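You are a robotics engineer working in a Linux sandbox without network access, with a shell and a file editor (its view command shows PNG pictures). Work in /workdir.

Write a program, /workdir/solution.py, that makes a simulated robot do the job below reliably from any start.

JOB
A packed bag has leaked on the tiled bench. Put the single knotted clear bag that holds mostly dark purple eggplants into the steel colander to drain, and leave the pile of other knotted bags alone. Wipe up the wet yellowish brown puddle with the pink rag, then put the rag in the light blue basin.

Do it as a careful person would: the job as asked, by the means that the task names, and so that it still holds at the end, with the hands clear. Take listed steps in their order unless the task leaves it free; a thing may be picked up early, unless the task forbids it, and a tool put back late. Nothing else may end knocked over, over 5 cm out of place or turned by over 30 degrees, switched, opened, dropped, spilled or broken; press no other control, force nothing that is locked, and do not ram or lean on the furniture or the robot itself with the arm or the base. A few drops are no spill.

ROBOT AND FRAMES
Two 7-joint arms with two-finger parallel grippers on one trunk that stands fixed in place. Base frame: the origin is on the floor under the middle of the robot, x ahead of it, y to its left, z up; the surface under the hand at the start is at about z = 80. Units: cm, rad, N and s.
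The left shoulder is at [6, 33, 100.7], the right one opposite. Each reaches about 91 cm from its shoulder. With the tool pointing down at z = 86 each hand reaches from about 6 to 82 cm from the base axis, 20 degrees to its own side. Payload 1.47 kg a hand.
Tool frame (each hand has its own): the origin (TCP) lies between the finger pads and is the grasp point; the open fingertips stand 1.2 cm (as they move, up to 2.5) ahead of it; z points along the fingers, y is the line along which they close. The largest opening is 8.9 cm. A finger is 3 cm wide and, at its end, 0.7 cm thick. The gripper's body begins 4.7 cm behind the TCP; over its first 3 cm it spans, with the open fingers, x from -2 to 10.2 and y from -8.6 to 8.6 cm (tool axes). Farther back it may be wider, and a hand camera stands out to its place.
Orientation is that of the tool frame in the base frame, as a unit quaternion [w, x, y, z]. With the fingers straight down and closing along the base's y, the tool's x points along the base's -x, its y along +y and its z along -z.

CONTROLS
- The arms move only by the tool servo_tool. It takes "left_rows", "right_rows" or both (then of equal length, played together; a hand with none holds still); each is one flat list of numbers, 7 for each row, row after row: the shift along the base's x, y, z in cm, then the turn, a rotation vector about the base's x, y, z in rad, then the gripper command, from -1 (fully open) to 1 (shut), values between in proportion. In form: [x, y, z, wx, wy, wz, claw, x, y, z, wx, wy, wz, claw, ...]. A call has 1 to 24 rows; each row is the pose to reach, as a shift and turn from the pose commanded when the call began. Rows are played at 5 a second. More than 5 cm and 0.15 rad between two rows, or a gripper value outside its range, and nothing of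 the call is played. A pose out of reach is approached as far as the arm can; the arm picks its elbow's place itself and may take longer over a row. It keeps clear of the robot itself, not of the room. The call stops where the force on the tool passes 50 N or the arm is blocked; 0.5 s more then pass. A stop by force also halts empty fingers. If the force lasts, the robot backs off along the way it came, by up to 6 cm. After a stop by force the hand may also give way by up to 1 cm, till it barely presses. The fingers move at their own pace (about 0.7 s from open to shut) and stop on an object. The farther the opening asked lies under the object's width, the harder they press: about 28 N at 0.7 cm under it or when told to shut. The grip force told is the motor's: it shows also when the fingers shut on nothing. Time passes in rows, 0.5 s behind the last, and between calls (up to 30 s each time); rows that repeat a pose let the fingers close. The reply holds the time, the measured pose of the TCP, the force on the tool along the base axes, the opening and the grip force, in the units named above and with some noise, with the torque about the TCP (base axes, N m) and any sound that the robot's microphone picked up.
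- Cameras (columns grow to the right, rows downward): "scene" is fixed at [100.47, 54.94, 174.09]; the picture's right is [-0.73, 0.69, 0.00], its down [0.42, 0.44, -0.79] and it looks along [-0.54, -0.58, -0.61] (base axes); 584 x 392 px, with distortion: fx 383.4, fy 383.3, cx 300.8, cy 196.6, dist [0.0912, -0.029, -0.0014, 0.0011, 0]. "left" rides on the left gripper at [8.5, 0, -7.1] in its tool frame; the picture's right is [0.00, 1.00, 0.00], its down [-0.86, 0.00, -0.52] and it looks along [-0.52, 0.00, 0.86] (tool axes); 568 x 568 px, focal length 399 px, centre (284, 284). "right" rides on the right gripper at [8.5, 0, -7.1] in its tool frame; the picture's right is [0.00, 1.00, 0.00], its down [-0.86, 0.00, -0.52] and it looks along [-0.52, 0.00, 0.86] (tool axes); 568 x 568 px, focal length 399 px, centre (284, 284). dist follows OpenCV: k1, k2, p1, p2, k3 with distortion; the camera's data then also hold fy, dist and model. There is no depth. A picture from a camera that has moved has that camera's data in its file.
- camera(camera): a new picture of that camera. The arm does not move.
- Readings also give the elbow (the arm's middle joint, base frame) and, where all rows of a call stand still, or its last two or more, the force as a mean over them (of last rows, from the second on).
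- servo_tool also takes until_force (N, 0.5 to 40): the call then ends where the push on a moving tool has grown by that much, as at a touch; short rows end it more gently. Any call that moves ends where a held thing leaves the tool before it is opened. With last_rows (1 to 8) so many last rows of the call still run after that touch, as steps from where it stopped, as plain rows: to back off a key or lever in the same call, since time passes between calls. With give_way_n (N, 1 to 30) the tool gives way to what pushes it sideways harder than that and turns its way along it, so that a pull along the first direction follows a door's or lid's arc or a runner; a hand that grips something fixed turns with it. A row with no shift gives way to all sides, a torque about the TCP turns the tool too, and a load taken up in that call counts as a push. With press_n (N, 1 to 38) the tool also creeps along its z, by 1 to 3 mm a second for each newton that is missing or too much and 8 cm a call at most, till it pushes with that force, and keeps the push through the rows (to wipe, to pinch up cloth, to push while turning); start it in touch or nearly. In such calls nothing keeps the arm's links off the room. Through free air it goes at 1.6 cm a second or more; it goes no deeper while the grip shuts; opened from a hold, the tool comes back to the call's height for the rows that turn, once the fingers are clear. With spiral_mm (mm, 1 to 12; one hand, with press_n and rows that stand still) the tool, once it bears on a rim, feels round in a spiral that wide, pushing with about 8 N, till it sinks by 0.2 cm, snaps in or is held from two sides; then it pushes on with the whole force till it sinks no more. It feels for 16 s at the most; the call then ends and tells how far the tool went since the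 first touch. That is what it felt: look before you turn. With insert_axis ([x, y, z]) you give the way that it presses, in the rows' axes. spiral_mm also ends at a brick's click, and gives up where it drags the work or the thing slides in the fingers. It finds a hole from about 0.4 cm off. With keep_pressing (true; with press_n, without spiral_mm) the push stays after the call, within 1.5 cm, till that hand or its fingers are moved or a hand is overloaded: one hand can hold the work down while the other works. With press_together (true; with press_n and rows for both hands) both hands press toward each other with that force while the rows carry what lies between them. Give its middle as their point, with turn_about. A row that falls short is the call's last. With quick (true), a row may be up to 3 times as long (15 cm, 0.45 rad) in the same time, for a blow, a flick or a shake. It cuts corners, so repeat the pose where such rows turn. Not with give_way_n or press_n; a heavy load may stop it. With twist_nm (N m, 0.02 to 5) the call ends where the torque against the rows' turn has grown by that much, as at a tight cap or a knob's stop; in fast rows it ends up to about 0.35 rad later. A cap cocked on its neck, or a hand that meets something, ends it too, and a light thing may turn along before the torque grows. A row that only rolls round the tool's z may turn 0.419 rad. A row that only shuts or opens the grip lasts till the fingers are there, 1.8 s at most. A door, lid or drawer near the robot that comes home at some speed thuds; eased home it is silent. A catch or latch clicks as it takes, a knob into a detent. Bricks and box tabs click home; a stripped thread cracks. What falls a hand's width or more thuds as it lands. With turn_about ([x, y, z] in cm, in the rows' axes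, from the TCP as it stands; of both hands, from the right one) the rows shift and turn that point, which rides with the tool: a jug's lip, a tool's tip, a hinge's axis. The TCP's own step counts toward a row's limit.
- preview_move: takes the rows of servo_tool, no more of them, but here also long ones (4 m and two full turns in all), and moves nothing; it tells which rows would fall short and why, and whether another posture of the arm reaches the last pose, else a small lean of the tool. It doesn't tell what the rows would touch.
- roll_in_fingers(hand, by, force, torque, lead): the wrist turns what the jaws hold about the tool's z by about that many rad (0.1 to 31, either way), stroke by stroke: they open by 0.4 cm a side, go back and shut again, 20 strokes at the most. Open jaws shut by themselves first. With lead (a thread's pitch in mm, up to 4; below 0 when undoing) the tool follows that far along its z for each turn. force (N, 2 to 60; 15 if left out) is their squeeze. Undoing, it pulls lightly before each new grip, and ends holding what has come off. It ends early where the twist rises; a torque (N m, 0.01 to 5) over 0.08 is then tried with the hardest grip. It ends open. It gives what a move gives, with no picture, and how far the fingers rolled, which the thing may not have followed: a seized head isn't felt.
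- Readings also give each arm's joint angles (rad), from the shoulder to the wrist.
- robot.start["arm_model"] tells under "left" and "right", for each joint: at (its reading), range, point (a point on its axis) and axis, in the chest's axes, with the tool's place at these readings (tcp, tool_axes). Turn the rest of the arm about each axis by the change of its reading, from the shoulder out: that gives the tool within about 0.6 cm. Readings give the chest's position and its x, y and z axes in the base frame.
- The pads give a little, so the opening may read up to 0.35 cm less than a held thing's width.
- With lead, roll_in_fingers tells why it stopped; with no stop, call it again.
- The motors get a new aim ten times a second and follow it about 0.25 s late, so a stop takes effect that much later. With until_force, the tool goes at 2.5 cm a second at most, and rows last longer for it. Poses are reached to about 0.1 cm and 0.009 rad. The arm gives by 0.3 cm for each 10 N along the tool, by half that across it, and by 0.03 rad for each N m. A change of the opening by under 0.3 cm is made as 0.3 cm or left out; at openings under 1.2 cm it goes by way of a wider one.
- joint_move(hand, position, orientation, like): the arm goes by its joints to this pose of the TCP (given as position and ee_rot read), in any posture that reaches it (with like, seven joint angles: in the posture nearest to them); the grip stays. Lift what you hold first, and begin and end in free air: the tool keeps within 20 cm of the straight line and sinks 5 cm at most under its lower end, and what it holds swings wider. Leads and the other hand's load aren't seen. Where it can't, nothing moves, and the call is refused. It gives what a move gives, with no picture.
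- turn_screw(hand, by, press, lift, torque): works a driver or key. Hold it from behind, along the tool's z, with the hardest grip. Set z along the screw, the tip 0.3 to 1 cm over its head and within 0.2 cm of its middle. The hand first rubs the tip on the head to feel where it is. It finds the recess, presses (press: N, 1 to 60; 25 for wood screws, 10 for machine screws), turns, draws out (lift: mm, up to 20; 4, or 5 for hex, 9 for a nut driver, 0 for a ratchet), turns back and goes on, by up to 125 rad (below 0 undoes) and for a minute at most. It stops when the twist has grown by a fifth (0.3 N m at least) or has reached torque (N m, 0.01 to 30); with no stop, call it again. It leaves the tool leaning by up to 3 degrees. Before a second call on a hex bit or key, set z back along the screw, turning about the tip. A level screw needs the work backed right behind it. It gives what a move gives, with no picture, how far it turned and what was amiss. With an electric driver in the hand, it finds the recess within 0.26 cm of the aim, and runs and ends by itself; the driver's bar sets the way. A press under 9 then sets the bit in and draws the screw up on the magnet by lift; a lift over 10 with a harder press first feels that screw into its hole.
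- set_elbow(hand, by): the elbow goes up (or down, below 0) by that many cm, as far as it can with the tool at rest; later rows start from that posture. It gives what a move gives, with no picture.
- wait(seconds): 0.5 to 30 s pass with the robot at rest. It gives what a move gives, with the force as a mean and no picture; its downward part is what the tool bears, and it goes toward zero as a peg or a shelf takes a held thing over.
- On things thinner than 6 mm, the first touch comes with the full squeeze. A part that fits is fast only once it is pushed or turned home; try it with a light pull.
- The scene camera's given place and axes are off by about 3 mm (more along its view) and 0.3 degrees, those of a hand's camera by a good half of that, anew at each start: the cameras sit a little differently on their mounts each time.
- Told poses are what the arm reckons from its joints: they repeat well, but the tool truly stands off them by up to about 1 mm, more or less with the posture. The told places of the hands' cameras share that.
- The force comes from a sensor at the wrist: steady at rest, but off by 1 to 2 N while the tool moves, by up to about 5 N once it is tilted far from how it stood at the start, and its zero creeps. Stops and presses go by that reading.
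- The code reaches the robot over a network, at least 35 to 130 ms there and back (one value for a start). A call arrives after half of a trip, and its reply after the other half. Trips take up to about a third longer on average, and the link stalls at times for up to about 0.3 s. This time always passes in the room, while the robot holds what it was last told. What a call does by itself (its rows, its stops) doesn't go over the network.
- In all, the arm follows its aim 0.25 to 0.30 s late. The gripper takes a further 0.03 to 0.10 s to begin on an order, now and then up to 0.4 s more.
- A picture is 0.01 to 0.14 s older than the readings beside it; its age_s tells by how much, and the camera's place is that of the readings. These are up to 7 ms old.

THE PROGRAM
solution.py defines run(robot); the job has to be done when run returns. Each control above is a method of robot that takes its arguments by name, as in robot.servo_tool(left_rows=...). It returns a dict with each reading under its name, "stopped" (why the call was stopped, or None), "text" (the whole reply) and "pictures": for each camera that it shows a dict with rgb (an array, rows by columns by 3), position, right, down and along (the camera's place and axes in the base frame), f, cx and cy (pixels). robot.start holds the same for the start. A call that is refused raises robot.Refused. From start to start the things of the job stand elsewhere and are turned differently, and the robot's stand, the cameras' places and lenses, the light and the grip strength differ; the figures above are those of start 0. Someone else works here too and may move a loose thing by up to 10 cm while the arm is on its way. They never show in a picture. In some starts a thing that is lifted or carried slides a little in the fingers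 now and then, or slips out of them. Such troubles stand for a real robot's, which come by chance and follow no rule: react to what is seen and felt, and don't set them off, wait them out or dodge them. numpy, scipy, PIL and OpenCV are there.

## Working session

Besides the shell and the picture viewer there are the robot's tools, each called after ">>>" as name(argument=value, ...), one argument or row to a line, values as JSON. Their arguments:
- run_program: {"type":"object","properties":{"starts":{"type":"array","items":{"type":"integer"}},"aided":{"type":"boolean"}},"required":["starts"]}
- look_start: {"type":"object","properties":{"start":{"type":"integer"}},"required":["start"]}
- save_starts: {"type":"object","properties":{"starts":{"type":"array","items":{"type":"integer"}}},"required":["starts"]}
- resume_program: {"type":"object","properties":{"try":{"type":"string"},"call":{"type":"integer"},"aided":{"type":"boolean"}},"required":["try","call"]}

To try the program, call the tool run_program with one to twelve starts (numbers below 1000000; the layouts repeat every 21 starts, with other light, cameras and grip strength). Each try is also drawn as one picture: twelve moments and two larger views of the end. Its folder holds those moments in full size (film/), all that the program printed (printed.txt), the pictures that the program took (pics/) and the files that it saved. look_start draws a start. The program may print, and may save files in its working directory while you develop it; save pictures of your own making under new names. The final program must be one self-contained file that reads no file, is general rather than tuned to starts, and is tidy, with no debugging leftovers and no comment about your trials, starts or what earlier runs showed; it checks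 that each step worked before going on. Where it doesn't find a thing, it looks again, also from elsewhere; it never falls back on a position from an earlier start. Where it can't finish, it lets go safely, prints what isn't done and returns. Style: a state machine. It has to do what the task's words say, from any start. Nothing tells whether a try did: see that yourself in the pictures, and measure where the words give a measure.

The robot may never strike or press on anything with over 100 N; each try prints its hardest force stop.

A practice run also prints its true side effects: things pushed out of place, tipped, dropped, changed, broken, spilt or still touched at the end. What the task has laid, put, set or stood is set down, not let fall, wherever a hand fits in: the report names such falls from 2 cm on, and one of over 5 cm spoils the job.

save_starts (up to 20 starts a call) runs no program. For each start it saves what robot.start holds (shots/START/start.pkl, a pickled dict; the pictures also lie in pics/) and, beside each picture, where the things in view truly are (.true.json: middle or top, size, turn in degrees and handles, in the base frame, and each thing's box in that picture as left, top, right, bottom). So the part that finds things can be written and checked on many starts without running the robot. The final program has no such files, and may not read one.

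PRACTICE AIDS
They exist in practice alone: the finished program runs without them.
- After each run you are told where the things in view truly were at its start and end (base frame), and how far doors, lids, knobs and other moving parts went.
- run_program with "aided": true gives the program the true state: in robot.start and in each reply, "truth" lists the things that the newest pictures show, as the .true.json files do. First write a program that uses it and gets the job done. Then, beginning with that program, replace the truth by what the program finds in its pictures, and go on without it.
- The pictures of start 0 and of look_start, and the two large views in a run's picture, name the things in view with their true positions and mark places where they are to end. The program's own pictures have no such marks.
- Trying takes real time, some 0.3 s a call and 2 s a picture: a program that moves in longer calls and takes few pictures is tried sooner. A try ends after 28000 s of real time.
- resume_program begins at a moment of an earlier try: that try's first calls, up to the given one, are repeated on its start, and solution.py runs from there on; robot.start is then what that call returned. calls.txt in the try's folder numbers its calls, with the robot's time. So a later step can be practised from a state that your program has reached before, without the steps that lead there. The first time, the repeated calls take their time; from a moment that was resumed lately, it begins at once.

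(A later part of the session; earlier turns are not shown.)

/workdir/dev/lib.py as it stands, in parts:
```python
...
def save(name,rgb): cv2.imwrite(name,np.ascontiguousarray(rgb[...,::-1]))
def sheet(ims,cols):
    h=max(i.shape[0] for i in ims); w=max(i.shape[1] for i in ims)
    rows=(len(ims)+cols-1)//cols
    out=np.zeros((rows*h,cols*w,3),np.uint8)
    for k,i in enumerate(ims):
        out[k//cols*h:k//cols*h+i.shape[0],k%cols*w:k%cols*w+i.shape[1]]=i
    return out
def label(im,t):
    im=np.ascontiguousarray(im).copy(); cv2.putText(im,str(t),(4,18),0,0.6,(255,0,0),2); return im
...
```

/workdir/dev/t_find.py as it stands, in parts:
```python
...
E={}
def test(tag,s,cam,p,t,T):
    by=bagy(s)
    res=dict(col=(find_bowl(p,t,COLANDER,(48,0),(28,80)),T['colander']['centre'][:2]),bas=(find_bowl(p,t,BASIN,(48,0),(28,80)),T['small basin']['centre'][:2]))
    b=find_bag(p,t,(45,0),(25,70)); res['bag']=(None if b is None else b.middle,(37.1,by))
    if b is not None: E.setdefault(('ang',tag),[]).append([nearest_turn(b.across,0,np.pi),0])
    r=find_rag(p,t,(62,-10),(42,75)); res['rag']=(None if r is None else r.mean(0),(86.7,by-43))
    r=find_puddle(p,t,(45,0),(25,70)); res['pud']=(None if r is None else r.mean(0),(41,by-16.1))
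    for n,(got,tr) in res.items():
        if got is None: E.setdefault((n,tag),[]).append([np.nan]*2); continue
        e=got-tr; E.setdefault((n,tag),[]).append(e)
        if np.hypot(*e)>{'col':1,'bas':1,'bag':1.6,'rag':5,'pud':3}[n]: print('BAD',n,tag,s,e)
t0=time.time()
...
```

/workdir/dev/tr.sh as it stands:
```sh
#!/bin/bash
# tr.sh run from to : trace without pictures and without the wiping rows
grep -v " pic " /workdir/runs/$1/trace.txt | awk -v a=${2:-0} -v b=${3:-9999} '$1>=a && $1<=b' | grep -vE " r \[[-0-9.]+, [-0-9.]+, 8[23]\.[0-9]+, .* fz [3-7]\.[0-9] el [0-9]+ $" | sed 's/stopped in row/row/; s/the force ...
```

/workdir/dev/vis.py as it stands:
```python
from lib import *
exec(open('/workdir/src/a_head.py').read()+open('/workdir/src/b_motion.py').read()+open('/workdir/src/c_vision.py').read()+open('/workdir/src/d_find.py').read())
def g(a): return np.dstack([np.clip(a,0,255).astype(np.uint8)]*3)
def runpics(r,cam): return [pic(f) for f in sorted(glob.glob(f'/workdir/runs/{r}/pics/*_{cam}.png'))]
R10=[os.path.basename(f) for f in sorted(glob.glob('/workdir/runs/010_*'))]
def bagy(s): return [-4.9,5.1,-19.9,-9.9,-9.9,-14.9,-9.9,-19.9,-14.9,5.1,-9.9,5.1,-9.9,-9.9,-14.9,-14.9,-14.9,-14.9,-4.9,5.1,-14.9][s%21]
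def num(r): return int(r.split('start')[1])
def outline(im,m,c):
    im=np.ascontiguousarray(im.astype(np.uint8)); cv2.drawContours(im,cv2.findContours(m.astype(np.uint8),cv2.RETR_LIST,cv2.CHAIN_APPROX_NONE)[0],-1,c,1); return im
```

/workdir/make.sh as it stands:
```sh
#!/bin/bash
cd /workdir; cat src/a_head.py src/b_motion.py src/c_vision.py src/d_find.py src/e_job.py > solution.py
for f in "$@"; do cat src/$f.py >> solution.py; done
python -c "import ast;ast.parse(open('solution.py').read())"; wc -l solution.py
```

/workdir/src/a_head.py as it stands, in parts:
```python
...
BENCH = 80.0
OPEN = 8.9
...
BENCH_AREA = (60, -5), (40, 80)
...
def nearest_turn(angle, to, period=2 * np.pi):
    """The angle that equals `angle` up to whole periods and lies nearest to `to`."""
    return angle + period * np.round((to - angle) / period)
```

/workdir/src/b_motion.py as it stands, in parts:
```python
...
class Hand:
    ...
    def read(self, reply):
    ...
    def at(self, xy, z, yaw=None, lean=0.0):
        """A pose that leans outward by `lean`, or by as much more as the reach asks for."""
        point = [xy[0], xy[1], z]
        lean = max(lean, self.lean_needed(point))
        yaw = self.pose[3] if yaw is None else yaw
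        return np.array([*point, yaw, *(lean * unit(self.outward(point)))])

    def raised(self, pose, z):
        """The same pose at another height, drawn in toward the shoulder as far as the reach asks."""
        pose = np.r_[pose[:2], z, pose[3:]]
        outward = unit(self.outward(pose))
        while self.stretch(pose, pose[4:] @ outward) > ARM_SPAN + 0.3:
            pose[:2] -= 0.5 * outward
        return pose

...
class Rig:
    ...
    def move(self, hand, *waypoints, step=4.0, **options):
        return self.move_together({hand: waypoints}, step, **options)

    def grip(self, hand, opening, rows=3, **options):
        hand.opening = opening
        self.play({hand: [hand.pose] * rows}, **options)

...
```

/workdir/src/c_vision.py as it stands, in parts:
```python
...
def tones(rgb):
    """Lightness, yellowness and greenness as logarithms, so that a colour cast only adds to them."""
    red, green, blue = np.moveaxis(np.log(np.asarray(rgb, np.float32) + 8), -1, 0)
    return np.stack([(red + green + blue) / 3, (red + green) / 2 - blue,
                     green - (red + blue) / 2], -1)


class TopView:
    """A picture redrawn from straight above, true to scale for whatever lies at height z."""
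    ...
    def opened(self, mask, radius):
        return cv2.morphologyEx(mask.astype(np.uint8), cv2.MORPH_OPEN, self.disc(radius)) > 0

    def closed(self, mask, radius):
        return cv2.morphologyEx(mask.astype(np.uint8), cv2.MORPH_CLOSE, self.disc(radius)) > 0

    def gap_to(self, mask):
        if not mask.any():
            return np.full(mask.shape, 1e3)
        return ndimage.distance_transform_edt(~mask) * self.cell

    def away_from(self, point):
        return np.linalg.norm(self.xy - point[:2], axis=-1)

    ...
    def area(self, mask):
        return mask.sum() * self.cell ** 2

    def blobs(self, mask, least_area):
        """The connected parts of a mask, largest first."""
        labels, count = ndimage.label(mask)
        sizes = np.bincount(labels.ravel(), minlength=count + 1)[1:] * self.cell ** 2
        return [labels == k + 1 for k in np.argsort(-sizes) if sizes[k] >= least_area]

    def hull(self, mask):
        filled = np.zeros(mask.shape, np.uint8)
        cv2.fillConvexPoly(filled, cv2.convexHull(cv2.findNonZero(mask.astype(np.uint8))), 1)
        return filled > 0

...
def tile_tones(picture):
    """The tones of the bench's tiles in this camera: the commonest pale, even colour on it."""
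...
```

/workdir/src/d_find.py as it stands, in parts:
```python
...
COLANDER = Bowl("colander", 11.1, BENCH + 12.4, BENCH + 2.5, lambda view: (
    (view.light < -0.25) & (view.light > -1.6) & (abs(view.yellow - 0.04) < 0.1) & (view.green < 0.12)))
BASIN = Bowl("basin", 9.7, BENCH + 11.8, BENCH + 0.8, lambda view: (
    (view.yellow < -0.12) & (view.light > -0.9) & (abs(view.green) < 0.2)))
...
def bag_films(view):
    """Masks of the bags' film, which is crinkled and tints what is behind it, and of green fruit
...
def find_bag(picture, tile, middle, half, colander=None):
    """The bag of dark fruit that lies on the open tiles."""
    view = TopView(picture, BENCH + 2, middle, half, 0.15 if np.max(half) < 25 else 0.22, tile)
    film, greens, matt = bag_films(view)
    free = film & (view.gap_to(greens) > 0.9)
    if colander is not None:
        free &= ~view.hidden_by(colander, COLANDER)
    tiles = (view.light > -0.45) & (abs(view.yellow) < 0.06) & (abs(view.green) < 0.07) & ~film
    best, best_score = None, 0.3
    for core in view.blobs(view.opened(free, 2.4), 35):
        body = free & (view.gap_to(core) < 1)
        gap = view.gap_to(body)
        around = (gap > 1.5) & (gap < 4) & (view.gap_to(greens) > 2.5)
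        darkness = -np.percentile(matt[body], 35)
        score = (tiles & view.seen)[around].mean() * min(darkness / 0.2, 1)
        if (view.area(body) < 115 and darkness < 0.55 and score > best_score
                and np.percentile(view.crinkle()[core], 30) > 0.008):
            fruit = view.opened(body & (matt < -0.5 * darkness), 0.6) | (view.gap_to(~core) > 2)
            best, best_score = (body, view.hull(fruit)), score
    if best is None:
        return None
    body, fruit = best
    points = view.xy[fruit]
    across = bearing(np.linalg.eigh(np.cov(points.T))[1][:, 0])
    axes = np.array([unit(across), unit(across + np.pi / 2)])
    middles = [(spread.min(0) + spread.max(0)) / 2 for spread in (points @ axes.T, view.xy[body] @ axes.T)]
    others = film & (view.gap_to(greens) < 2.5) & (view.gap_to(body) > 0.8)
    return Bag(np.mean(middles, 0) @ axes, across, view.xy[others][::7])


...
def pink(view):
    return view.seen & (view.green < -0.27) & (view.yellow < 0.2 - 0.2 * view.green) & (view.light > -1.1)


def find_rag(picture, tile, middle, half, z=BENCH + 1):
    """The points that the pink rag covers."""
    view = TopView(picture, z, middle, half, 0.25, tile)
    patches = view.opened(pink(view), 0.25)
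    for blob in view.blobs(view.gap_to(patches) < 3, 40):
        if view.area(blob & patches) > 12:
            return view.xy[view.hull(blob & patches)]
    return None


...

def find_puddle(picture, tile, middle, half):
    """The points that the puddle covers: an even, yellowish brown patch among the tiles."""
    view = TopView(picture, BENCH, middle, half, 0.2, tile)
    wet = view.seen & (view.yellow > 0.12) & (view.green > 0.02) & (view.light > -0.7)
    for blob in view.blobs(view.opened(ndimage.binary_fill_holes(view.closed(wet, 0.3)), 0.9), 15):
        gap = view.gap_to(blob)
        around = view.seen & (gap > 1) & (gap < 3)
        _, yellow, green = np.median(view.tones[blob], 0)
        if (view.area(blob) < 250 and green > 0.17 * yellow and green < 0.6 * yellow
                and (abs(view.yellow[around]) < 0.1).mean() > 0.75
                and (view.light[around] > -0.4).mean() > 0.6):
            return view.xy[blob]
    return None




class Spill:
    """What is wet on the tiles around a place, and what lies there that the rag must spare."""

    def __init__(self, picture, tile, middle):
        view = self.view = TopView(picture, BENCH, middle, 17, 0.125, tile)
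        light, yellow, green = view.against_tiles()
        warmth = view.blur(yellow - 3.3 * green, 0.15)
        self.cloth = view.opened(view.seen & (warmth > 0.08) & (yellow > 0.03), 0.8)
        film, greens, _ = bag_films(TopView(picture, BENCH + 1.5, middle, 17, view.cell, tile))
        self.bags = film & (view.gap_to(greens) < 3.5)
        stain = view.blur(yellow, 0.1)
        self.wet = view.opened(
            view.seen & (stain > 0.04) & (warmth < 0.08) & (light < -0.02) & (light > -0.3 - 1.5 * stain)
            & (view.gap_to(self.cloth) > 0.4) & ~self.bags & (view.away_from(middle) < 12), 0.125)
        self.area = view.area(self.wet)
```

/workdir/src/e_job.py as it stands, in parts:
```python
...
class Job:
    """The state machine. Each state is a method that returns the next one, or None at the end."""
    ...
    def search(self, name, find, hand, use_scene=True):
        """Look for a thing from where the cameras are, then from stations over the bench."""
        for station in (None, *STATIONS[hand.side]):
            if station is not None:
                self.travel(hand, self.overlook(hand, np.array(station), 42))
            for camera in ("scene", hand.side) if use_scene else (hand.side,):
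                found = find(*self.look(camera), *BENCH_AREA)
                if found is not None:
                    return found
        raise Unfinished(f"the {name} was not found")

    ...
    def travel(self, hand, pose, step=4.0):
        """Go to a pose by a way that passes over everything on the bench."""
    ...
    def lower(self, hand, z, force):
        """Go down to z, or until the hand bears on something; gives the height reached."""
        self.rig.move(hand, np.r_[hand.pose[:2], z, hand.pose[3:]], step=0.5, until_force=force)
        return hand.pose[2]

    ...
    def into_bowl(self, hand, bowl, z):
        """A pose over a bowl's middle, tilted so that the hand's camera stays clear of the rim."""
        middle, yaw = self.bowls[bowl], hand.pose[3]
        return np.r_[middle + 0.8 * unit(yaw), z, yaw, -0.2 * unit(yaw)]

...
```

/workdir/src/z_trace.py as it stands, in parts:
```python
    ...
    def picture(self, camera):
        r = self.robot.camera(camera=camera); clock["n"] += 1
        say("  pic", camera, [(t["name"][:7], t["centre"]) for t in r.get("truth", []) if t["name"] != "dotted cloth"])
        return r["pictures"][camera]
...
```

View /workdir/dev/s0.png

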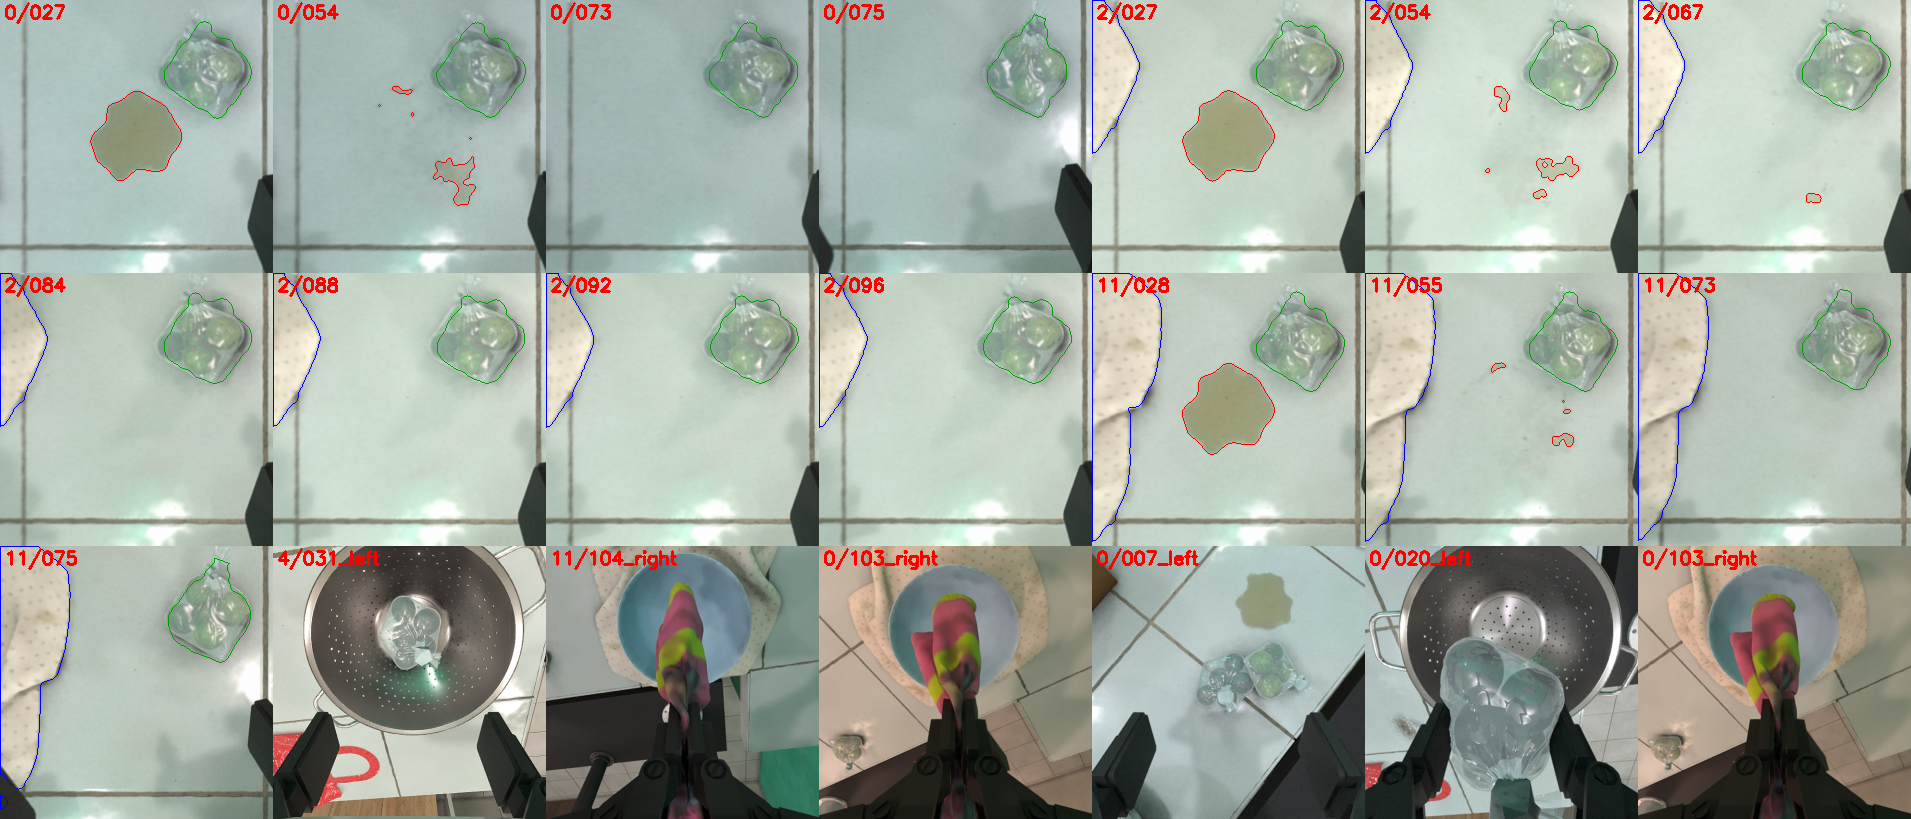

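```bash
cd /workdir/dev
cat > t4.py <<'E'
from vis import *
ims=[]
for s in (0,2,4,11):
    P=runpics(f'011_start{s}','left'); t=tile_tones(P[0]); by=bagy(s)
    p=P[2]; v=TopView(p,BENCH+2,(37,by-1),8,0.15,t); film,greens,matt=bag_films(v)
    free=film&(v.gap_to(greens)>.9); core=v.blobs(v.opened(free,2.4),35)[0]; body=free&(v.gap_to(core)<1)
    dk=-np.percentile(matt[body],35); fr=v.opened(body&(matt<-.5*dk),.6)
    im=TopView(p,BENCH+2,(37,by-1),8,0.05,t).rgb
    up=lambda m:cv2.resize(m.astype(np.uint8),im.shape[:2],interpolation=cv2.INTER_NEAREST)>0
    ims.append(label(outline(outline(im,up(body),(0,255,0)),up(fr),(255,0,0)),s))
P=runpics('011_start4','left'); ims.append(cv2.resize(P[7]['rgb'],(321,321),interpolation=cv2.INTER_AREA))
t=tile_tones(P[0]); v=TopView(P[7],BENCH,(41,-26),16,.1,t); ims.append(g(60+v.yellow*800)); print(np.median(v.tones[v.away_from(np.array([40,-24]))<2],0))
P=runpics('011_start11','right'); t=tile_tones(P[0])
for p in P[6:18:2]:
    ims.append(cv2.resize(p['rgb'],(321,321),interpolation=cv2.INTER_AREA))
    T=tones(cv2.GaussianBlur(p['rgb'],(0,0),1))-t; ims.append(cv2.resize(np.dstack([np.clip(-T[...,2]*600,0,255),np.clip(255+T[...,0]*120,0,255),np.clip(128+T[...,1]*300,0,255)]).astype(np.uint8),(321,321),interpolation=cv2.INTER_AREA))
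    m=T[...,2]<-.15
    print(m.mean().round(3),np.percentile(T[m],[10,50,90],axis=0).T.round(2).tolist() if m.any() else '')
save('s0.png',sheet(ims,6))
E
python t4.py
```

```text
[-0.279212    0.15309943  0.06164381]
0.016 [[-1.08, -0.79, -0.63], [-0.07, 0.01, 0.1], [-0.51, -0.34, -0.18]]
0.022 [[-1.12, -0.8, -0.65], [-0.07, 0.02, 0.1], [-0.51, -0.35, -0.18]]
0.07 [[-0.95, -0.64, -0.47], [0.02, 0.08, 0.14], [-0.45, -0.34, -0.17]]
0.009 [[-1.15, -0.87, -0.63], [-0.07, 0.0, 0.1], [-0.5, -0.29, -0.17]]
0.009 [[-1.17, -0.91, -0.67], [-0.07, 0.01, 0.1], [-0.5, -0.29, -0.17]]
0.002 [[-1.71, -1.34, -0.97], [-0.09, -0.02, 0.04], [-0.31, -0.24, -0.18]]
```

View /workdir/dev/s0.png

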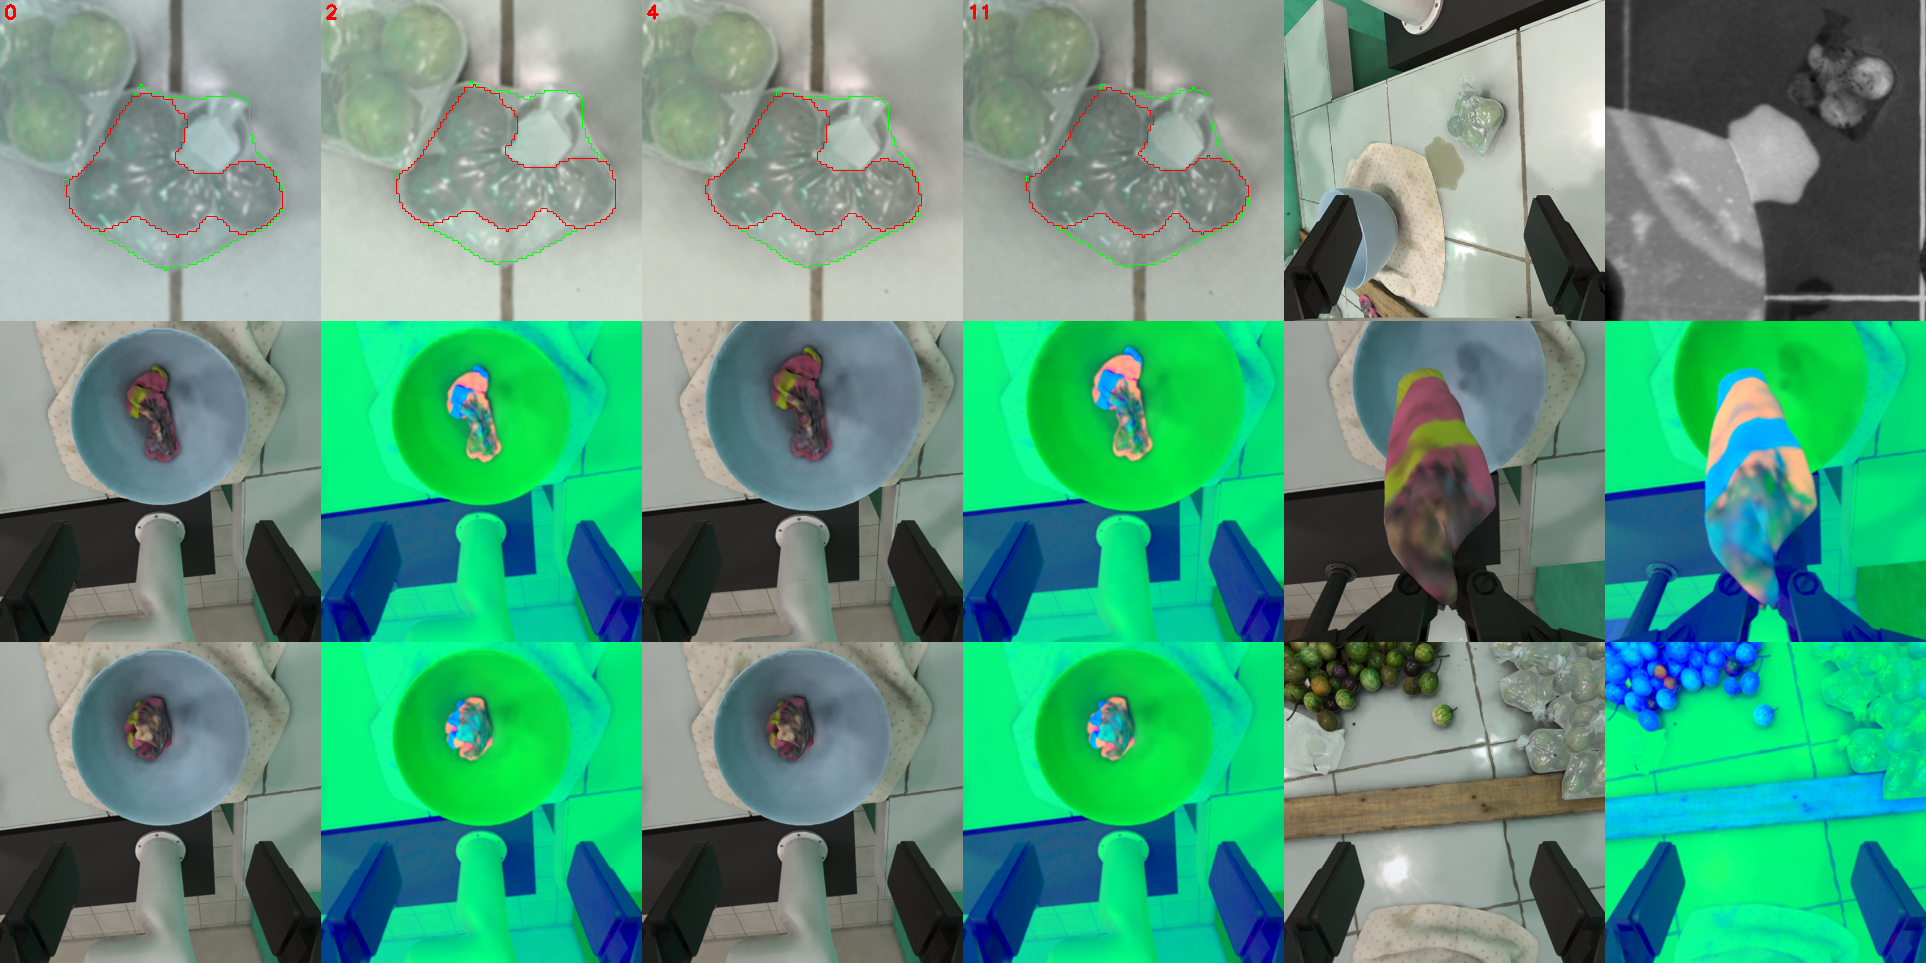

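```bash
cd /workdir; python - <<'E'
p='src/d_find.py'; s=open(p).read()
s=s.replace('''            fruit = view.opened(body & (matt < -0.5 * darkness), 0.6) | (view.gap_to(~core) > 2)
''','''            dark = body & (matt < -0.5 * darkness) & (view.yellow < 0.04)
            fruit = view.opened(dark, 0.2) | (view.gap_to(~core) > 2)
''')
s=s.replace("(view.green < -0.27) & (view.yellow < 0.2 - 0.2 * view.green) & (view.light > -1.1)","(view.green < -0.21) & (view.yellow < 0.15 - 0.3 * view.green) & (view.light > -1.2)")
s=s.replace('''def find_rag(picture, tile, middle, half, z=BENCH + 1):
    """The points that the pink rag covers."""
    view = TopView(picture, z, middle, half, 0.25, tile)
    patches = view.opened(pink(view), 0.25)
    for blob in view.blobs(view.gap_to(patches) < 3, 40):
        if view.area(blob & patches) > 12:
            return view.xy[view.hull(blob & patches)]
    return None
''','''def find_rag(picture, tile, middle, half):
    """The points that the pink rag covers."""
    view = TopView(picture, BENCH + 1, middle, half, 0.25, tile)
    patches = view.opened(pink(view), 0.25)
    rag = max((blob & patches for blob in view.blobs(view.gap_to(patches) < 3, 40)),
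              key=view.area, default=patches)
    return view.xy[view.hull(rag)] if view.area(rag) > 6 else None


def rag_lies_in(picture, tile, basin):
    """Whether pink shows within the basin's rim, and none on it or beside it."""
    view = TopView(picture, BASIN.rim, basin, 15, 0.125, tile)
    patches, within = view.opened(pink(view), 0.125), view.away_from(basin) < BASIN.radius - 0.2
    return view.area(patches & within) > 1 and view.area(patches & ~within) < 0.5
''')
old=s[s.index("def find_puddle("):s.index("class Spill")]
s=s.replace(old,'''def find_puddle(picture, tile, middle, half):
    """The points that the puddle covers: an even, yellowish brown patch among the tiles."""
    view = TopView(picture, BENCH, middle, half, 0.2, tile)
    wet = view.seen & (view.yellow > 0.09) & (view.green > 0.02) & (view.light > -0.7)
    for blob in view.blobs(view.opened(ndimage.binary_fill_holes(view.closed(wet, 0.3)), 0.9), 15):
        gap = view.gap_to(blob)
        around = view.seen & (gap > 1) & (gap < 3)
        _, yellow, green = np.median(view.tones[blob], 0)
        pale = (view.light > -0.4) & (abs(view.yellow) < 0.16) & (view.green < 0.06)
        if (view.area(blob) < 250 and 0.17 * yellow < green < 0.6 * yellow
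                and view.light[blob].std() < 0.1 and pale[around].mean() > 0.7):
            return view.xy[blob]
    return None


''')
open(p,'w').write(s)
E
cd dev; cat > t4.py <<'E'
from vis import *
np.set_printoptions(precision=2,suppress=True)
for s in (0,2,4,11):
    P=runpics(f'011_start{s}','left'); t=tile_tones(P[0]); by=bagy(s)
    for i in (1,2,3):
        b=find_bag(P[i],t,(37,by),16); print(s,i,b.middle-(37,by),round(nearest_turn(b.across,0,np.pi),2),end=' | ')
    r=find_puddle(P[7],t,(41,by-16),16); print('pud',None if r is None else r.mean(0)-(41,by-16))
P=runpics('011_start11','right'); t=tile_tones(P[0])
for p in P[6:]:
    r=find_rag(p,t,*BENCH_AREA); print(None if r is None else r.mean(0),rag_lies_in(p,t,np.array([36.8,-38])),end='; ')
E
python t4.py; python - <<'E'
import re
s=open('t_find.py').read()
s=s.replace("    b=find_bag(p,t,(45,0),(25,70)); res['bag']=(None if b is None else b.middle,(37.1,by))\n    if b is not None: E.setdefault(('ang',tag),[]).append([nearest_turn(b.across,0,np.pi),0])\n","")
s=s.replace("(48,0),(28,80)","*BENCH_AREA").replace("(62,-10),(42,75)","*BENCH_AREA").replace("(45,0),(25,70)","*BENCH_AREA").replace("'col':1,'bas':1","'col':2,'bas':2")
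open('t_find.py','w').write(s)
E
python t_find.py
```

```text
0 1 [ 0.42 -0.56] 0.22 | 0 2 [ 0.88 -0.44] -0.0 | 0 3 [ 0.59 -0.15] 0.49 | pud None
2 1 [-0.26 -0.41] 0.13 | 2 2 [0.74 0.29] -0.18 | 2 3 [0.08 1.63] 0.54 | pud None
4 1 [ 0.16 -0.45] 0.25 | 4 2 [ 0.9  -0.38] -0.03 | 4 3 [0.59 0.12] 0.5 | pud [-0.52  0.6 ]
11 1 [ 0.18 -0.55] 0.27 | 11 2 [ 0.83 -0.34] -0.07 | 11 3 [0.4  0.09] 0.46 | pud None
[ 35.49 -37.07] True; [ 35.49 -37.07] True; [ 35.58 -37.24] True; [ 35.   -37.12] True; [ 27.41 -34.17] False; [ 28.08 -33.82] False; [ 36.8 -36. ] True; [ 36.77 -35.99] True; [ 36.8 -36. ] True; [ 36.74 -35.86] True; None False; None True; None False; BAD rag left 3 [3.32 4.68]
BAD bas scene 5 [1.6  1.25]
BAD rag left 10 [-4.39  3.06]
BAD pud left 28 [1.25 3.5 ]
BAD pud left 37 [0.65 3.03]
BAD bas scene 39 [ 0.8  -2.25]
BAD col right 40 [ 48.75 -33.7 ]
BAD col right 42 [ 52.9 -98.9]
BAD pud right 42 [ 2.16 -2.85]
BAD rag left 53 [-4.33  2.55]
BAD pud left 58 [1.21 3.6 ]
BAD rag left 62 [6.44 4.88]
BAD bas scene 63 [-1.05 -1.9 ]
BAD pud left 65 [1.07 3.39]
BAD rag left 69 [-4.24  3.31]
BAD rag left 72 [-7.27 -3.08]
BAD rag left 76 [6.12 5.23]
BAD col right1 10 [-16.2  -73.65]
BAD col right2 4 [ 17.65 -78.5 ]
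BAD col right1 43 [-29.25 -97.15]
BAD col right1 75 [-20.   -67.05]
('bas', 'left5') 2/8 [-0.2   0.67] [0.1  0.12] [0.3 0.8]
('bas', 'right') 74/80 [-0.07  0.21] [0.28 0.29] [0.75 0.7 ]
('bas', 'right1') 8/8 [0.01 0.1 ] [0.18 0.23] [0.3  0.65]
('bas', 'right4') 8/8 [-0.11  0.01] [0.14 0.1 ] [0.3  0.15]
('bas', 'scene') 80/80 [-0.13 -0.24] [0.6  0.71] [1.6  2.25]
('col', 'left') 42/80 [-0.28 -0.57] [0.26 0.37] [0.8  1.25]
('col', 'left1') 4/8 [-0.05 -0.74] [0.28 0.36] [0.5 1.3]
('col', 'left4') 8/8 [ 0.06 -0.19] [0.19 0.28] [0.25 0.75]
('col', 'right') 2/80 [ 50.83 -66.3 ] [ 2.07 32.6 ] [52.9 98.9]
('col', 'right1') 3/8 [-21.82 -79.28] [ 5.48 12.92] [29.25 97.15]
('col', 'right2') 1/8 [ 17.65 -78.5 ] [0. 0.] [17.65 78.5 ]
('col', 'scene') 80/80 [ 0.36 -0.13] [0.58 0.6 ] [1.65 1.65]
('pud', 'left') 79/80 [0.05 0.42] [0.32 0.95] [1.25 3.6 ]
('pud', 'left5') 8/8 [0.11 0.02] [0.25 0.28] [0.45 0.63]
('pud', 'right') 80/80 [ 0.23 -0.04] [0.32 0.42] [2.16 2.85]
('pud', 'right1') 8/8 [0.09 0.17] [0.39 0.38] [0.76 1.15]
('pud', 'right4') 8/8 [ 0.1 -0.1] [0.43 0.67] [0.83 1.32]
('pud', 'scene') 80/80 [-0.04 -0.15] [0.62 0.67] [1.84 1.9 ]
('rag', 'left') 44/80 [-0.67  1.85] [2.84 1.99] [7.27 5.23]
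('rag', 'right') 80/80 [0.6  0.39] [0.87 0.66] [3.22 2.73]
('rag', 'right2') 8/8 [-0.45  0.14] [0.13 0.09] [0.67 0.27]
('rag', 'right3') 8/8 [-0.61  0.13] [0.13 0.12] [0.86 0.29]
('rag', 'scene') 80/80 [-0.72  0.01] [0.53 0.66] [1.99 1.88]
97.85518765449524
```

```bash
cd /workdir; cat > src/y_bag.py <<'E'


def run(robot):
    job = Job(robot); rig, hand = job.rig, job.left
    T = robot.start["truth"]
    bag = np.array([t for t in T if t['name'] == 'knotted bag' and t['centre'][0] > 36][0]['centre'][:2])
    col = np.array([t for t in T if t['name'] == 'colander'][0]['centre'][:2])
    key = (round(float(bag[1])), round(float(col[1])))
    V = {(-5, 28): (1.57, -.4, .6, 5.5), (-20, 6): (1.57, -.4, .6, 5.5), (5, 49): (1.44, -.1, .1, 5.5), (-10, 26): (1.44, -.4, .35, 5.5),
         (-10, 33): (1.70, -.4, .6, 5.5), (-15, 18): (1.57, -.4, 0, 5.5), (-20, 26): (1.57, -.4, .6, 4.0), (-15, 15): (1.44, -.1, .1, 4.0),
         (5, 47): (1.57, -.4, 1.1, 5.5), (-10, 25): (1.57, -.4, .6, 0), (5, 42): (1.57, -.9, .4, 5.5)}
    yaw, dx, dy, op = V[min(V, key=lambda k: abs(k[0] - key[0]) * 5 + abs(k[1] - key[1]))]
    xy = bag + (dx, dy); out = []
    def rec(): out.append(f"{hand.width:.2f}/{hand.squeeze:.0f}")
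    job.travel(hand, hand.at(xy, 89, yaw)); job.lower(hand, 82.8, 8)
    rig.grip(hand, 7.5); rig.grip(hand, 5.5); rec()
    if op < 5.5: rig.grip(hand, op)
    rig.move(hand, hand.at(xy, 88), step=.7); rec(); rig.picture("left")
    rig.move(hand, hand.at(xy, 101), step=2.5); rec()
    rig.move(hand, hand.at(col, 105), step=2.5); rec()
    job.bowls[COLANDER] = col
    rig.move(hand, job.into_bowl(hand, COLANDER, 97.4), step=2); rec(); rig.picture("left")
    z = job.lower(hand, 84.9, 2.5); rec()
    print((yaw, dx, dy, op), *out, round(z, 1))
    rig.grip(hand, OPEN, rows=4); rig.move(hand, hand.raised(hand.pose, 98), step=2)
E
./make.sh y_bag
```

```text
913 solution.py
```

>>> run_program(
  starts=[0,2,1,3,4,5,7,8,9,10,11],
  aided=true,
)

```text
start 0: the program ran to its end; ended at 27 s after 13 calls; force stops 0; side effects: none; picture: runs/012_start0/film.png
truly, at the start (base frame, cm): knotted bag middle [37.8, -4.9, 83.4], turned -89.0 degrees; colander middle [36.0, 27.8, 86.2], turned -16.0 degrees; pink rag middle [86.5, -47.9, 80.9], its own corners [[79.8, -44.4, 80.1], [80.3, -53.7, 80.1], [94.8, -50.4, 80.1], [93.6, -41.1, 80.1]], 46% lying open; small basin middle [48.1, -58.3, 86.0], turned -89.0 degrees; knotted bag middle [32.2, -12.0, 83.9], turned -82.0 degrees; dotted cloth middle [48.0, -56.3, 80.5], its own corners [[62.8, -42.8, 80.1], [64.0, -72.1, 80.1], [32.8, -72.9, 80.1], [32.5, -40.9, 80.1]], 85% lying open
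truly, at the end (base frame, cm): knotted bag middle [35.9, 27.6, 84.6]; colander middle [36.0, 27.8, 86.2], turned -16.0 degrees; pink rag middle [86.5, -47.9, 80.9], its own corners [[79.8, -44.4, 80.1], [80.3, -53.7, 80.1], [94.8, -50.4, 80.1], [93.6, -41.1, 80.1]], 46% lying open; small basin middle [48.1, -58.3, 86.0], turned -89.0 degrees; dotted cloth middle [48.0, -56.3, 80.5], its own corners [[62.8, -42.8, 80.1], [64.0, -72.1, 80.1], [32.8, -72.9, 80.1], [32.5, -40.9, 80.1]], 85% lying open; knotted bag middle [32.9, -11.8, 83.4], turned -97.0 degrees
(1.57, -0.4, 0.6, 5.5) 6.40/24 6.20/24 6.20/24 6.20/23 6.20/24 6.16/21 86.0

start 2: the program ran to its end; ended at 30 s after 13 calls; force stops 0; side effects: none; picture: runs/012_start2/film.png
truly, at the start (base frame, cm): knotted bag middle [37.8, -19.9, 83.4], turned -89.0 degrees; colander middle [37.9, 5.6, 86.2], turned 117.0 degrees; pink rag middle [86.5, -62.9, 80.9], its own corners [[79.8, -59.3, 80.1], [80.3, -68.7, 80.1], [94.8, -65.4, 80.1], [93.6, -56.1, 80.1]], 46% lying open; small basin middle [33.7, -68.1, 86.0], turned 45.0 degrees; knotted bag middle [32.2, -27.0, 83.9], turned -82.0 degrees
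truly, at the end (base frame, cm): knotted bag middle [37.6, 6.4, 84.6]; colander middle [37.9, 5.6, 86.2], turned 117.0 degrees; pink rag middle [86.5, -62.9, 80.9], its own corners [[79.8, -59.3, 80.1], [80.3, -68.7, 80.1], [94.8, -65.4, 80.1], [93.6, -56.1, 80.1]], 46% lying open; small basin middle [33.7, -68.1, 86.0], turned 45.0 degrees; knotted bag middle [32.3, -27.0, 83.4], turned -95.0 degrees
(1.57, -0.4, 0.6, 5.5) 6.19/24 6.01/24 5.65/10 5.69/8 5.69/9 5.72/9 87.5

start 1: the program ran to its end; ended at 29 s after 13 calls; force stops 0; side effects: none; picture: runs/012_start1/film.png
truly, at the start (base frame, cm): knotted bag middle [37.8, 5.1, 83.4], turned -89.0 degrees; colander middle [49.9, 49.3, 86.2], turned 77.0 degrees; pink rag middle [86.5, -37.9, 80.9], its own corners [[79.8, -34.4, 80.1], [80.3, -43.7, 80.1], [94.8, -40.4, 80.1], [93.6, -31.1, 80.1]], 46% lying open; small basin middle [41.6, -38.6, 86.0], turned -177.0 degrees; knotted bag middle [32.2, -2.0, 83.9], turned -82.0 degrees; dotted cloth middle [43.7, -38.4, 80.5], its own corners [[57.7, -52.8, 80.1], [28.3, -55.0, 80.1], [26.5, -23.7, 80.1], [58.6, -22.2, 80.1]], 86% lying open
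truly, at the end (base frame, cm): knotted bag middle [50.5, 49.3, 84.6]; colander middle [49.9, 49.3, 86.2], turned 77.0 degrees; pink rag middle [86.5, -37.9, 80.9], its own corners [[79.8, -34.4, 80.1], [80.3, -43.7, 80.1], [94.8, -40.4, 80.1], [93.6, -31.1, 80.1]], 46% lying open; small basin middle [41.6, -38.6, 86.0], turned -177.0 degrees; knotted bag middle [32.9, -1.8, 83.4], turned -100.0 degrees; dial scale cradle middle [91.0, 52.0, 98.5], slid to -0.0 (shut -0.2, open 1.6); dotted cloth middle [43.7, -38.4, 80.5], its own corners [[57.7, -52.8, 80.1], [28.3, -55.0, 80.1], [26.5, -23.7, 80.1], [58.6, -22.2, 80.1]], 86% lying open; scale bowl middle [91.0, 52.0, 101.2], turned -90.0 degrees; dial scale middle [91.0, 52.0, 88.3], turned -90.0 degrees; zero screw middle [91.0, 43.8, 91.0], turned to 0.0 degrees (shut -150.0, open 150.0)
truly, parts that move: dial scale cradle slides from -2 (shut) to 16 (open) mm: -0 at the start, -0 to -0 on the way, -0 at the end; zero screw turns from -150 (shut) to 150 (open) degrees: 0 at the start, 0 to 0 on the way, 0 at the end
(1.44, -0.1, 0.1, 5.5) 6.40/24 6.24/24 6.12/22 5.71/10 5.71/6 5.64/4 88.2

start 3: the program ran to its end; ended at 29 s after 13 calls; force stops 0; side effects: none; picture: runs/012_start3/film.png
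truly, at the start (base frame, cm): knotted bag middle [37.8, -9.9, 83.4], turned -89.0 degrees; colander middle [45.3, 25.9, 86.2], turned 86.0 degrees; pink rag middle [86.5, -52.9, 80.9], its own corners [[79.8, -49.4, 80.1], [80.3, -58.7, 80.1], [94.8, -55.4, 80.1], [93.6, -46.1, 80.1]], 46% lying open; small basin middle [51.7, -49.1, 86.0], turned 116.0 degrees; knotted bag middle [32.2, -17.0, 83.9], turned -82.0 degrees; dotted cloth middle [52.6, -50.9, 80.6], its own corners [[44.9, -69.2, 80.1], [31.4, -43.3, 80.1], [59.4, -29.4, 80.1], [71.4, -58.3, 82.3]], 83% lying open
truly, at the end (base frame, cm): knotted bag middle [45.2, 26.8, 84.6]; colander middle [45.3, 25.9, 86.2], turned 86.0 degrees; pink rag middle [86.5, -52.9, 80.9], its own corners [[79.8, -49.4, 80.1], [80.3, -58.7, 80.1], [94.8, -55.4, 80.1], [93.6, -46.1, 80.1]], 46% lying open; small basin middle [51.7, -49.1, 86.0], turned 116.0 degrees; dotted cloth middle [52.6, -50.9, 80.6], its own corners [[44.9, -69.2, 80.1], [31.4, -43.3, 80.1], [59.4, -29.4, 80.1], [71.4, -58.3, 82.3]], 83% lying open; clear bag middle [80.8, 3.9, 85.4], its own corners [[66.3, 6.0, 85.6], [69.2, -4.9, 85.7], [95.1, 1.8, 85.4], [92.2, 12.2, 83.8]], 99% lying open; knotted bag middle [32.4, -17.0, 83.4], turned -97.0 degrees
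(1.44, -0.4, 0.35, 5.5) 6.08/22 5.95/12 5.79/10 5.73/8 5.73/7 5.70/7 87.7

start 4: the program ran to its end; ended at 25 s after 13 calls; force stops 0; side effects: none; picture: runs/012_start4/film.png
truly, at the start (base frame, cm): knotted bag middle [37.8, -9.9, 83.4], turned -89.0 degrees; colander middle [45.0, 32.9, 86.2], turned -150.0 degrees; pink rag middle [86.5, -52.9, 80.9], its own corners [[79.8, -49.3, 80.1], [80.3, -58.7, 80.1], [94.8, -55.4, 80.1], [93.6, -46.1, 80.1]], 46% lying open; small basin middle [54.6, -43.9, 86.0], turned 88.0 degrees; knotted bag middle [32.2, -17.0, 83.9], turned -82.0 degrees
truly, at the end (base frame, cm): knotted bag middle [44.4, 31.6, 84.6]; colander middle [45.0, 32.9, 86.2], turned -150.0 degrees; pink rag middle [86.5, -52.9, 80.9], its own corners [[79.8, -49.3, 80.1], [80.3, -58.7, 80.1], [94.8, -55.4, 80.1], [93.6, -46.1, 80.1]], 46% lying open; small basin middle [54.6, -43.9, 86.0], turned 88.0 degrees; knotted bag middle [32.4, -16.9, 83.4], turned -95.0 degrees
(1.7, -0.4, 0.6, 5.5) 6.24/23 6.14/22 6.21/22 6.24/19 5.70/8 5.41/0 92.5

start 5: the program ran to its end; ended at 28 s after 13 calls; force stops 0; side effects: none; picture: runs/012_start5/film.png
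truly, at the start (base frame, cm): knotted bag middle [37.8, -14.9, 83.4], turned -89.0 degrees; colander middle [34.6, 18.2, 86.2], turned 72.0 degrees; pink rag middle [86.5, -57.9, 80.9], its own corners [[79.8, -54.3, 80.1], [80.3, -63.7, 80.1], [94.8, -60.4, 80.1], [93.6, -51.1, 80.1]], 46% lying open; small basin middle [39.2, -63.2, 86.0], turned -79.0 degrees; knotted bag middle [32.2, -22.0, 83.9], turned -82.0 degrees
truly, at the end (base frame, cm): knotted bag middle [34.3, 18.8, 84.6]; colander middle [34.7, 18.3, 86.2], turned 72.0 degrees; pink rag middle [86.5, -57.9, 80.9], its own corners [[79.8, -54.3, 80.1], [80.3, -63.7, 80.1], [94.8, -60.4, 80.1], [93.6, -51.1, 80.1]], 46% lying open; small basin middle [39.2, -63.2, 86.0], turned -79.0 degrees; knotted bag middle [32.3, -21.9, 83.4], turned -94.0 degrees
(1.57, -0.4, 0, 5.5) 6.44/22 6.24/23 6.24/22 6.16/21 6.16/20 5.81/10 87.4

start 7: the program ran to its end; ended at 33 s after 14 calls; force stops 0; side effects: none; picture: runs/012_start7/film.png
truly, at the start (base frame, cm): knotted bag middle [37.8, -19.9, 83.4], turned -89.0 degrees; colander middle [51.4, 25.8, 86.2], turned 7.0 degrees; pink rag middle [86.5, -62.9, 80.9], its own corners [[79.8, -59.4, 80.1], [80.3, -68.7, 80.1], [94.8, -65.4, 80.1], [93.6, -56.1, 80.1]], 46% lying open; small basin middle [43.1, -68.6, 86.0], turned 57.0 degrees; knotted bag middle [32.2, -27.0, 83.9], turned -82.0 degrees
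truly, at the end (base frame, cm): knotted bag middle [51.4, 25.4, 84.6]; colander middle [51.4, 25.8, 86.2], turned 7.0 degrees; pink rag middle [86.5, -62.9, 80.9], its own corners [[79.8, -59.4, 80.1], [80.3, -68.7, 80.1], [94.8, -65.4, 80.1], [93.6, -56.1, 80.1]], 46% lying open; small basin middle [43.1, -68.6, 86.0], turned 57.0 degrees; scale bowl middle [91.0, 27.0, 101.2], turned -90.0 degrees; dial scale middle [91.0, 27.0, 88.3], turned -90.0 degrees; zero screw middle [91.0, 18.8, 91.0], turned to 0.0 degrees (shut -150.0, open 150.0); knotted bag middle [32.9, -27.1, 83.4], turned -99.0 degrees
truly, parts that move: zero screw turns from -150 (shut) to 150 (open) degrees: 0 at the start, 0 to 0 on the way, 0 at the end
(1.57, -0.4, 0.6, 4.0) 6.48/21 6.44/20 6.44/20 6.44/20 6.44/20 6.44/21 85.6

start 8: the program ran to its end; ended at 30 s after 15 calls; force stops 0; side effects: none; picture: runs/012_start8/film.png
truly, at the start (base frame, cm): knotted bag middle [37.8, -14.9, 83.4], turned -89.0 degrees; colander middle [42.5, 15.1, 86.2], turned 62.0 degrees; pink rag middle [86.5, -57.9, 80.9], its own corners [[79.8, -54.3, 80.1], [80.3, -63.7, 80.1], [94.8, -60.4, 80.1], [93.6, -51.1, 80.1]], 46% lying open; small basin middle [48.3, -54.8, 86.0], turned -167.0 degrees; knotted bag middle [32.2, -22.0, 83.9], turned -82.0 degrees
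truly, at the end (base frame, cm): knotted bag middle [42.2, 15.8, 84.6]; colander middle [42.5, 15.1, 86.2], turned 61.0 degrees; pink rag middle [86.5, -57.9, 80.9], its own corners [[79.8, -54.3, 80.1], [80.3, -63.7, 80.1], [94.8, -60.4, 80.1], [93.6, -51.1, 80.1]], 46% lying open; small basin middle [48.3, -54.8, 86.0], turned -167.0 degrees; knotted bag middle [33.3, -21.8, 83.4], turned -101.0 degrees; clear bag middle [80.8, -1.1, 85.4], its own corners [[66.3, 1.0, 85.6], [69.2, -9.8, 85.7], [95.1, -3.2, 85.4], [92.2, 7.3, 83.8]], 99% lying open
(1.44, -0.1, 0.1, 4.0) 6.59/21 6.51/20 6.51/20 6.55/19 6.55/20 6.55/20 85.7

start 9: the program ran to its end; ended at 30 s after 14 calls; force stops 0; side effects: none; picture: runs/012_start9/film.png
truly, at the start (base frame, cm): knotted bag middle [37.8, 5.1, 83.4], turned -89.0 degrees; colander middle [42.8, 46.9, 86.2], turned -90.0 degrees; pink rag middle [86.5, -37.9, 80.9], its own corners [[79.8, -34.4, 80.1], [80.3, -43.7, 80.1], [94.8, -40.4, 80.1], [93.6, -31.1, 80.1]], 46% lying open; small basin middle [39.6, -43.9, 86.0], turned 113.0 degrees; knotted bag middle [32.2, -2.0, 83.9], turned -82.0 degrees
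truly, at the end (base frame, cm): knotted bag middle [42.6, 46.6, 84.6]; colander middle [42.8, 46.9, 86.2], turned -90.0 degrees; pink rag middle [86.5, -37.9, 80.9], its own corners [[79.8, -34.4, 80.1], [80.3, -43.7, 80.1], [94.8, -40.4, 80.1], [93.6, -31.1, 80.1]], 46% lying open; small basin middle [39.6, -43.9, 86.0], turned 113.0 degrees; knotted bag middle [32.2, -2.1, 83.4], turned -97.0 degrees
(1.57, -0.4, 1.1, 5.5) 6.24/23 6.20/22 6.20/22 6.20/22 6.20/22 6.20/23 85.5

start 10: the program ran to its end; ended at 29 s after 14 calls; force stops 0; side effects: none; picture: runs/012_start10/film.png
truly, at the start (base frame, cm): knotted bag middle [37.8, -9.9, 83.4], turned -89.0 degrees; colander middle [37.1, 25.3, 86.2], turned 93.0 degrees; pink rag middle [86.5, -52.9, 80.9], its own corners [[79.8, -49.4, 80.1], [80.3, -58.7, 80.1], [94.8, -55.4, 80.1], [93.6, -46.1, 80.1]], 46% lying open; small basin middle [41.9, -56.1, 86.0], turned 89.0 degrees; knotted bag middle [32.2, -17.0, 83.9], turned -82.0 degrees
truly, at the end (base frame, cm): knotted bag middle [37.4, 24.8, 84.6]; colander middle [37.1, 25.3, 86.2], turned 93.0 degrees; pink rag middle [86.5, -52.9, 80.9], its own corners [[79.8, -49.4, 80.1], [80.3, -58.7, 80.1], [94.8, -55.4, 80.1], [93.6, -46.1, 80.1]], 46% lying open; small basin middle [41.9, -56.1, 86.0], turned 89.0 degrees
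(1.57, -0.4, 0.6, 0) 6.32/23 6.01/26 6.01/26 6.01/27 6.01/27 6.05/27 86.0

start 11: the program ran to its end; ended at 27 s after 13 calls; force stops 0; side effects: none; picture: runs/012_start11/film.png
truly, at the start (base frame, cm): knotted bag middle [37.8, 5.1, 83.4], turned -89.0 degrees; colander middle [42.1, 42.1, 86.2], turned 82.0 degrees; pink rag middle [86.5, -37.9, 80.9], its own corners [[79.8, -34.4, 80.1], [80.3, -43.7, 80.1], [94.8, -40.4, 80.1], [93.6, -31.1, 80.1]], 46% lying open; small basin middle [37.2, -38.3, 86.0], turned 165.0 degrees; knotted bag middle [32.2, -2.0, 83.9], turned -82.0 degrees; dotted cloth middle [39.2, -38.8, 80.5], its own corners [[47.9, -56.8, 80.1], [20.2, -49.8, 78.4], [27.5, -19.5, 80.1], [58.3, -28.2, 80.1]], 84% lying open
truly, at the end (base frame, cm): knotted bag middle [41.9, 42.2, 84.6]; colander middle [42.1, 42.1, 86.2], turned 82.0 degrees; pink rag middle [86.5, -37.9, 80.9], its own corners [[79.8, -34.4, 80.1], [80.3, -43.7, 80.1], [94.8, -40.4, 80.1], [93.6, -31.1, 80.1]], 46% lying open; small basin middle [37.2, -38.3, 86.0], turned 165.0 degrees; knotted bag middle [32.1, -1.9, 83.4], turned -96.0 degrees; dotted cloth middle [39.2, -38.8, 80.5], its own corners [[47.9, -56.8, 80.1], [20.2, -49.8, 78.4], [27.5, -19.5, 80.1], [58.3, -28.2, 80.1]], 84% lying open
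(1.57, -0.9, 0.4, 5.5) 6.40/23 6.20/23 6.20/23 6.15/23 6.05/19 5.67/5 88.6
```

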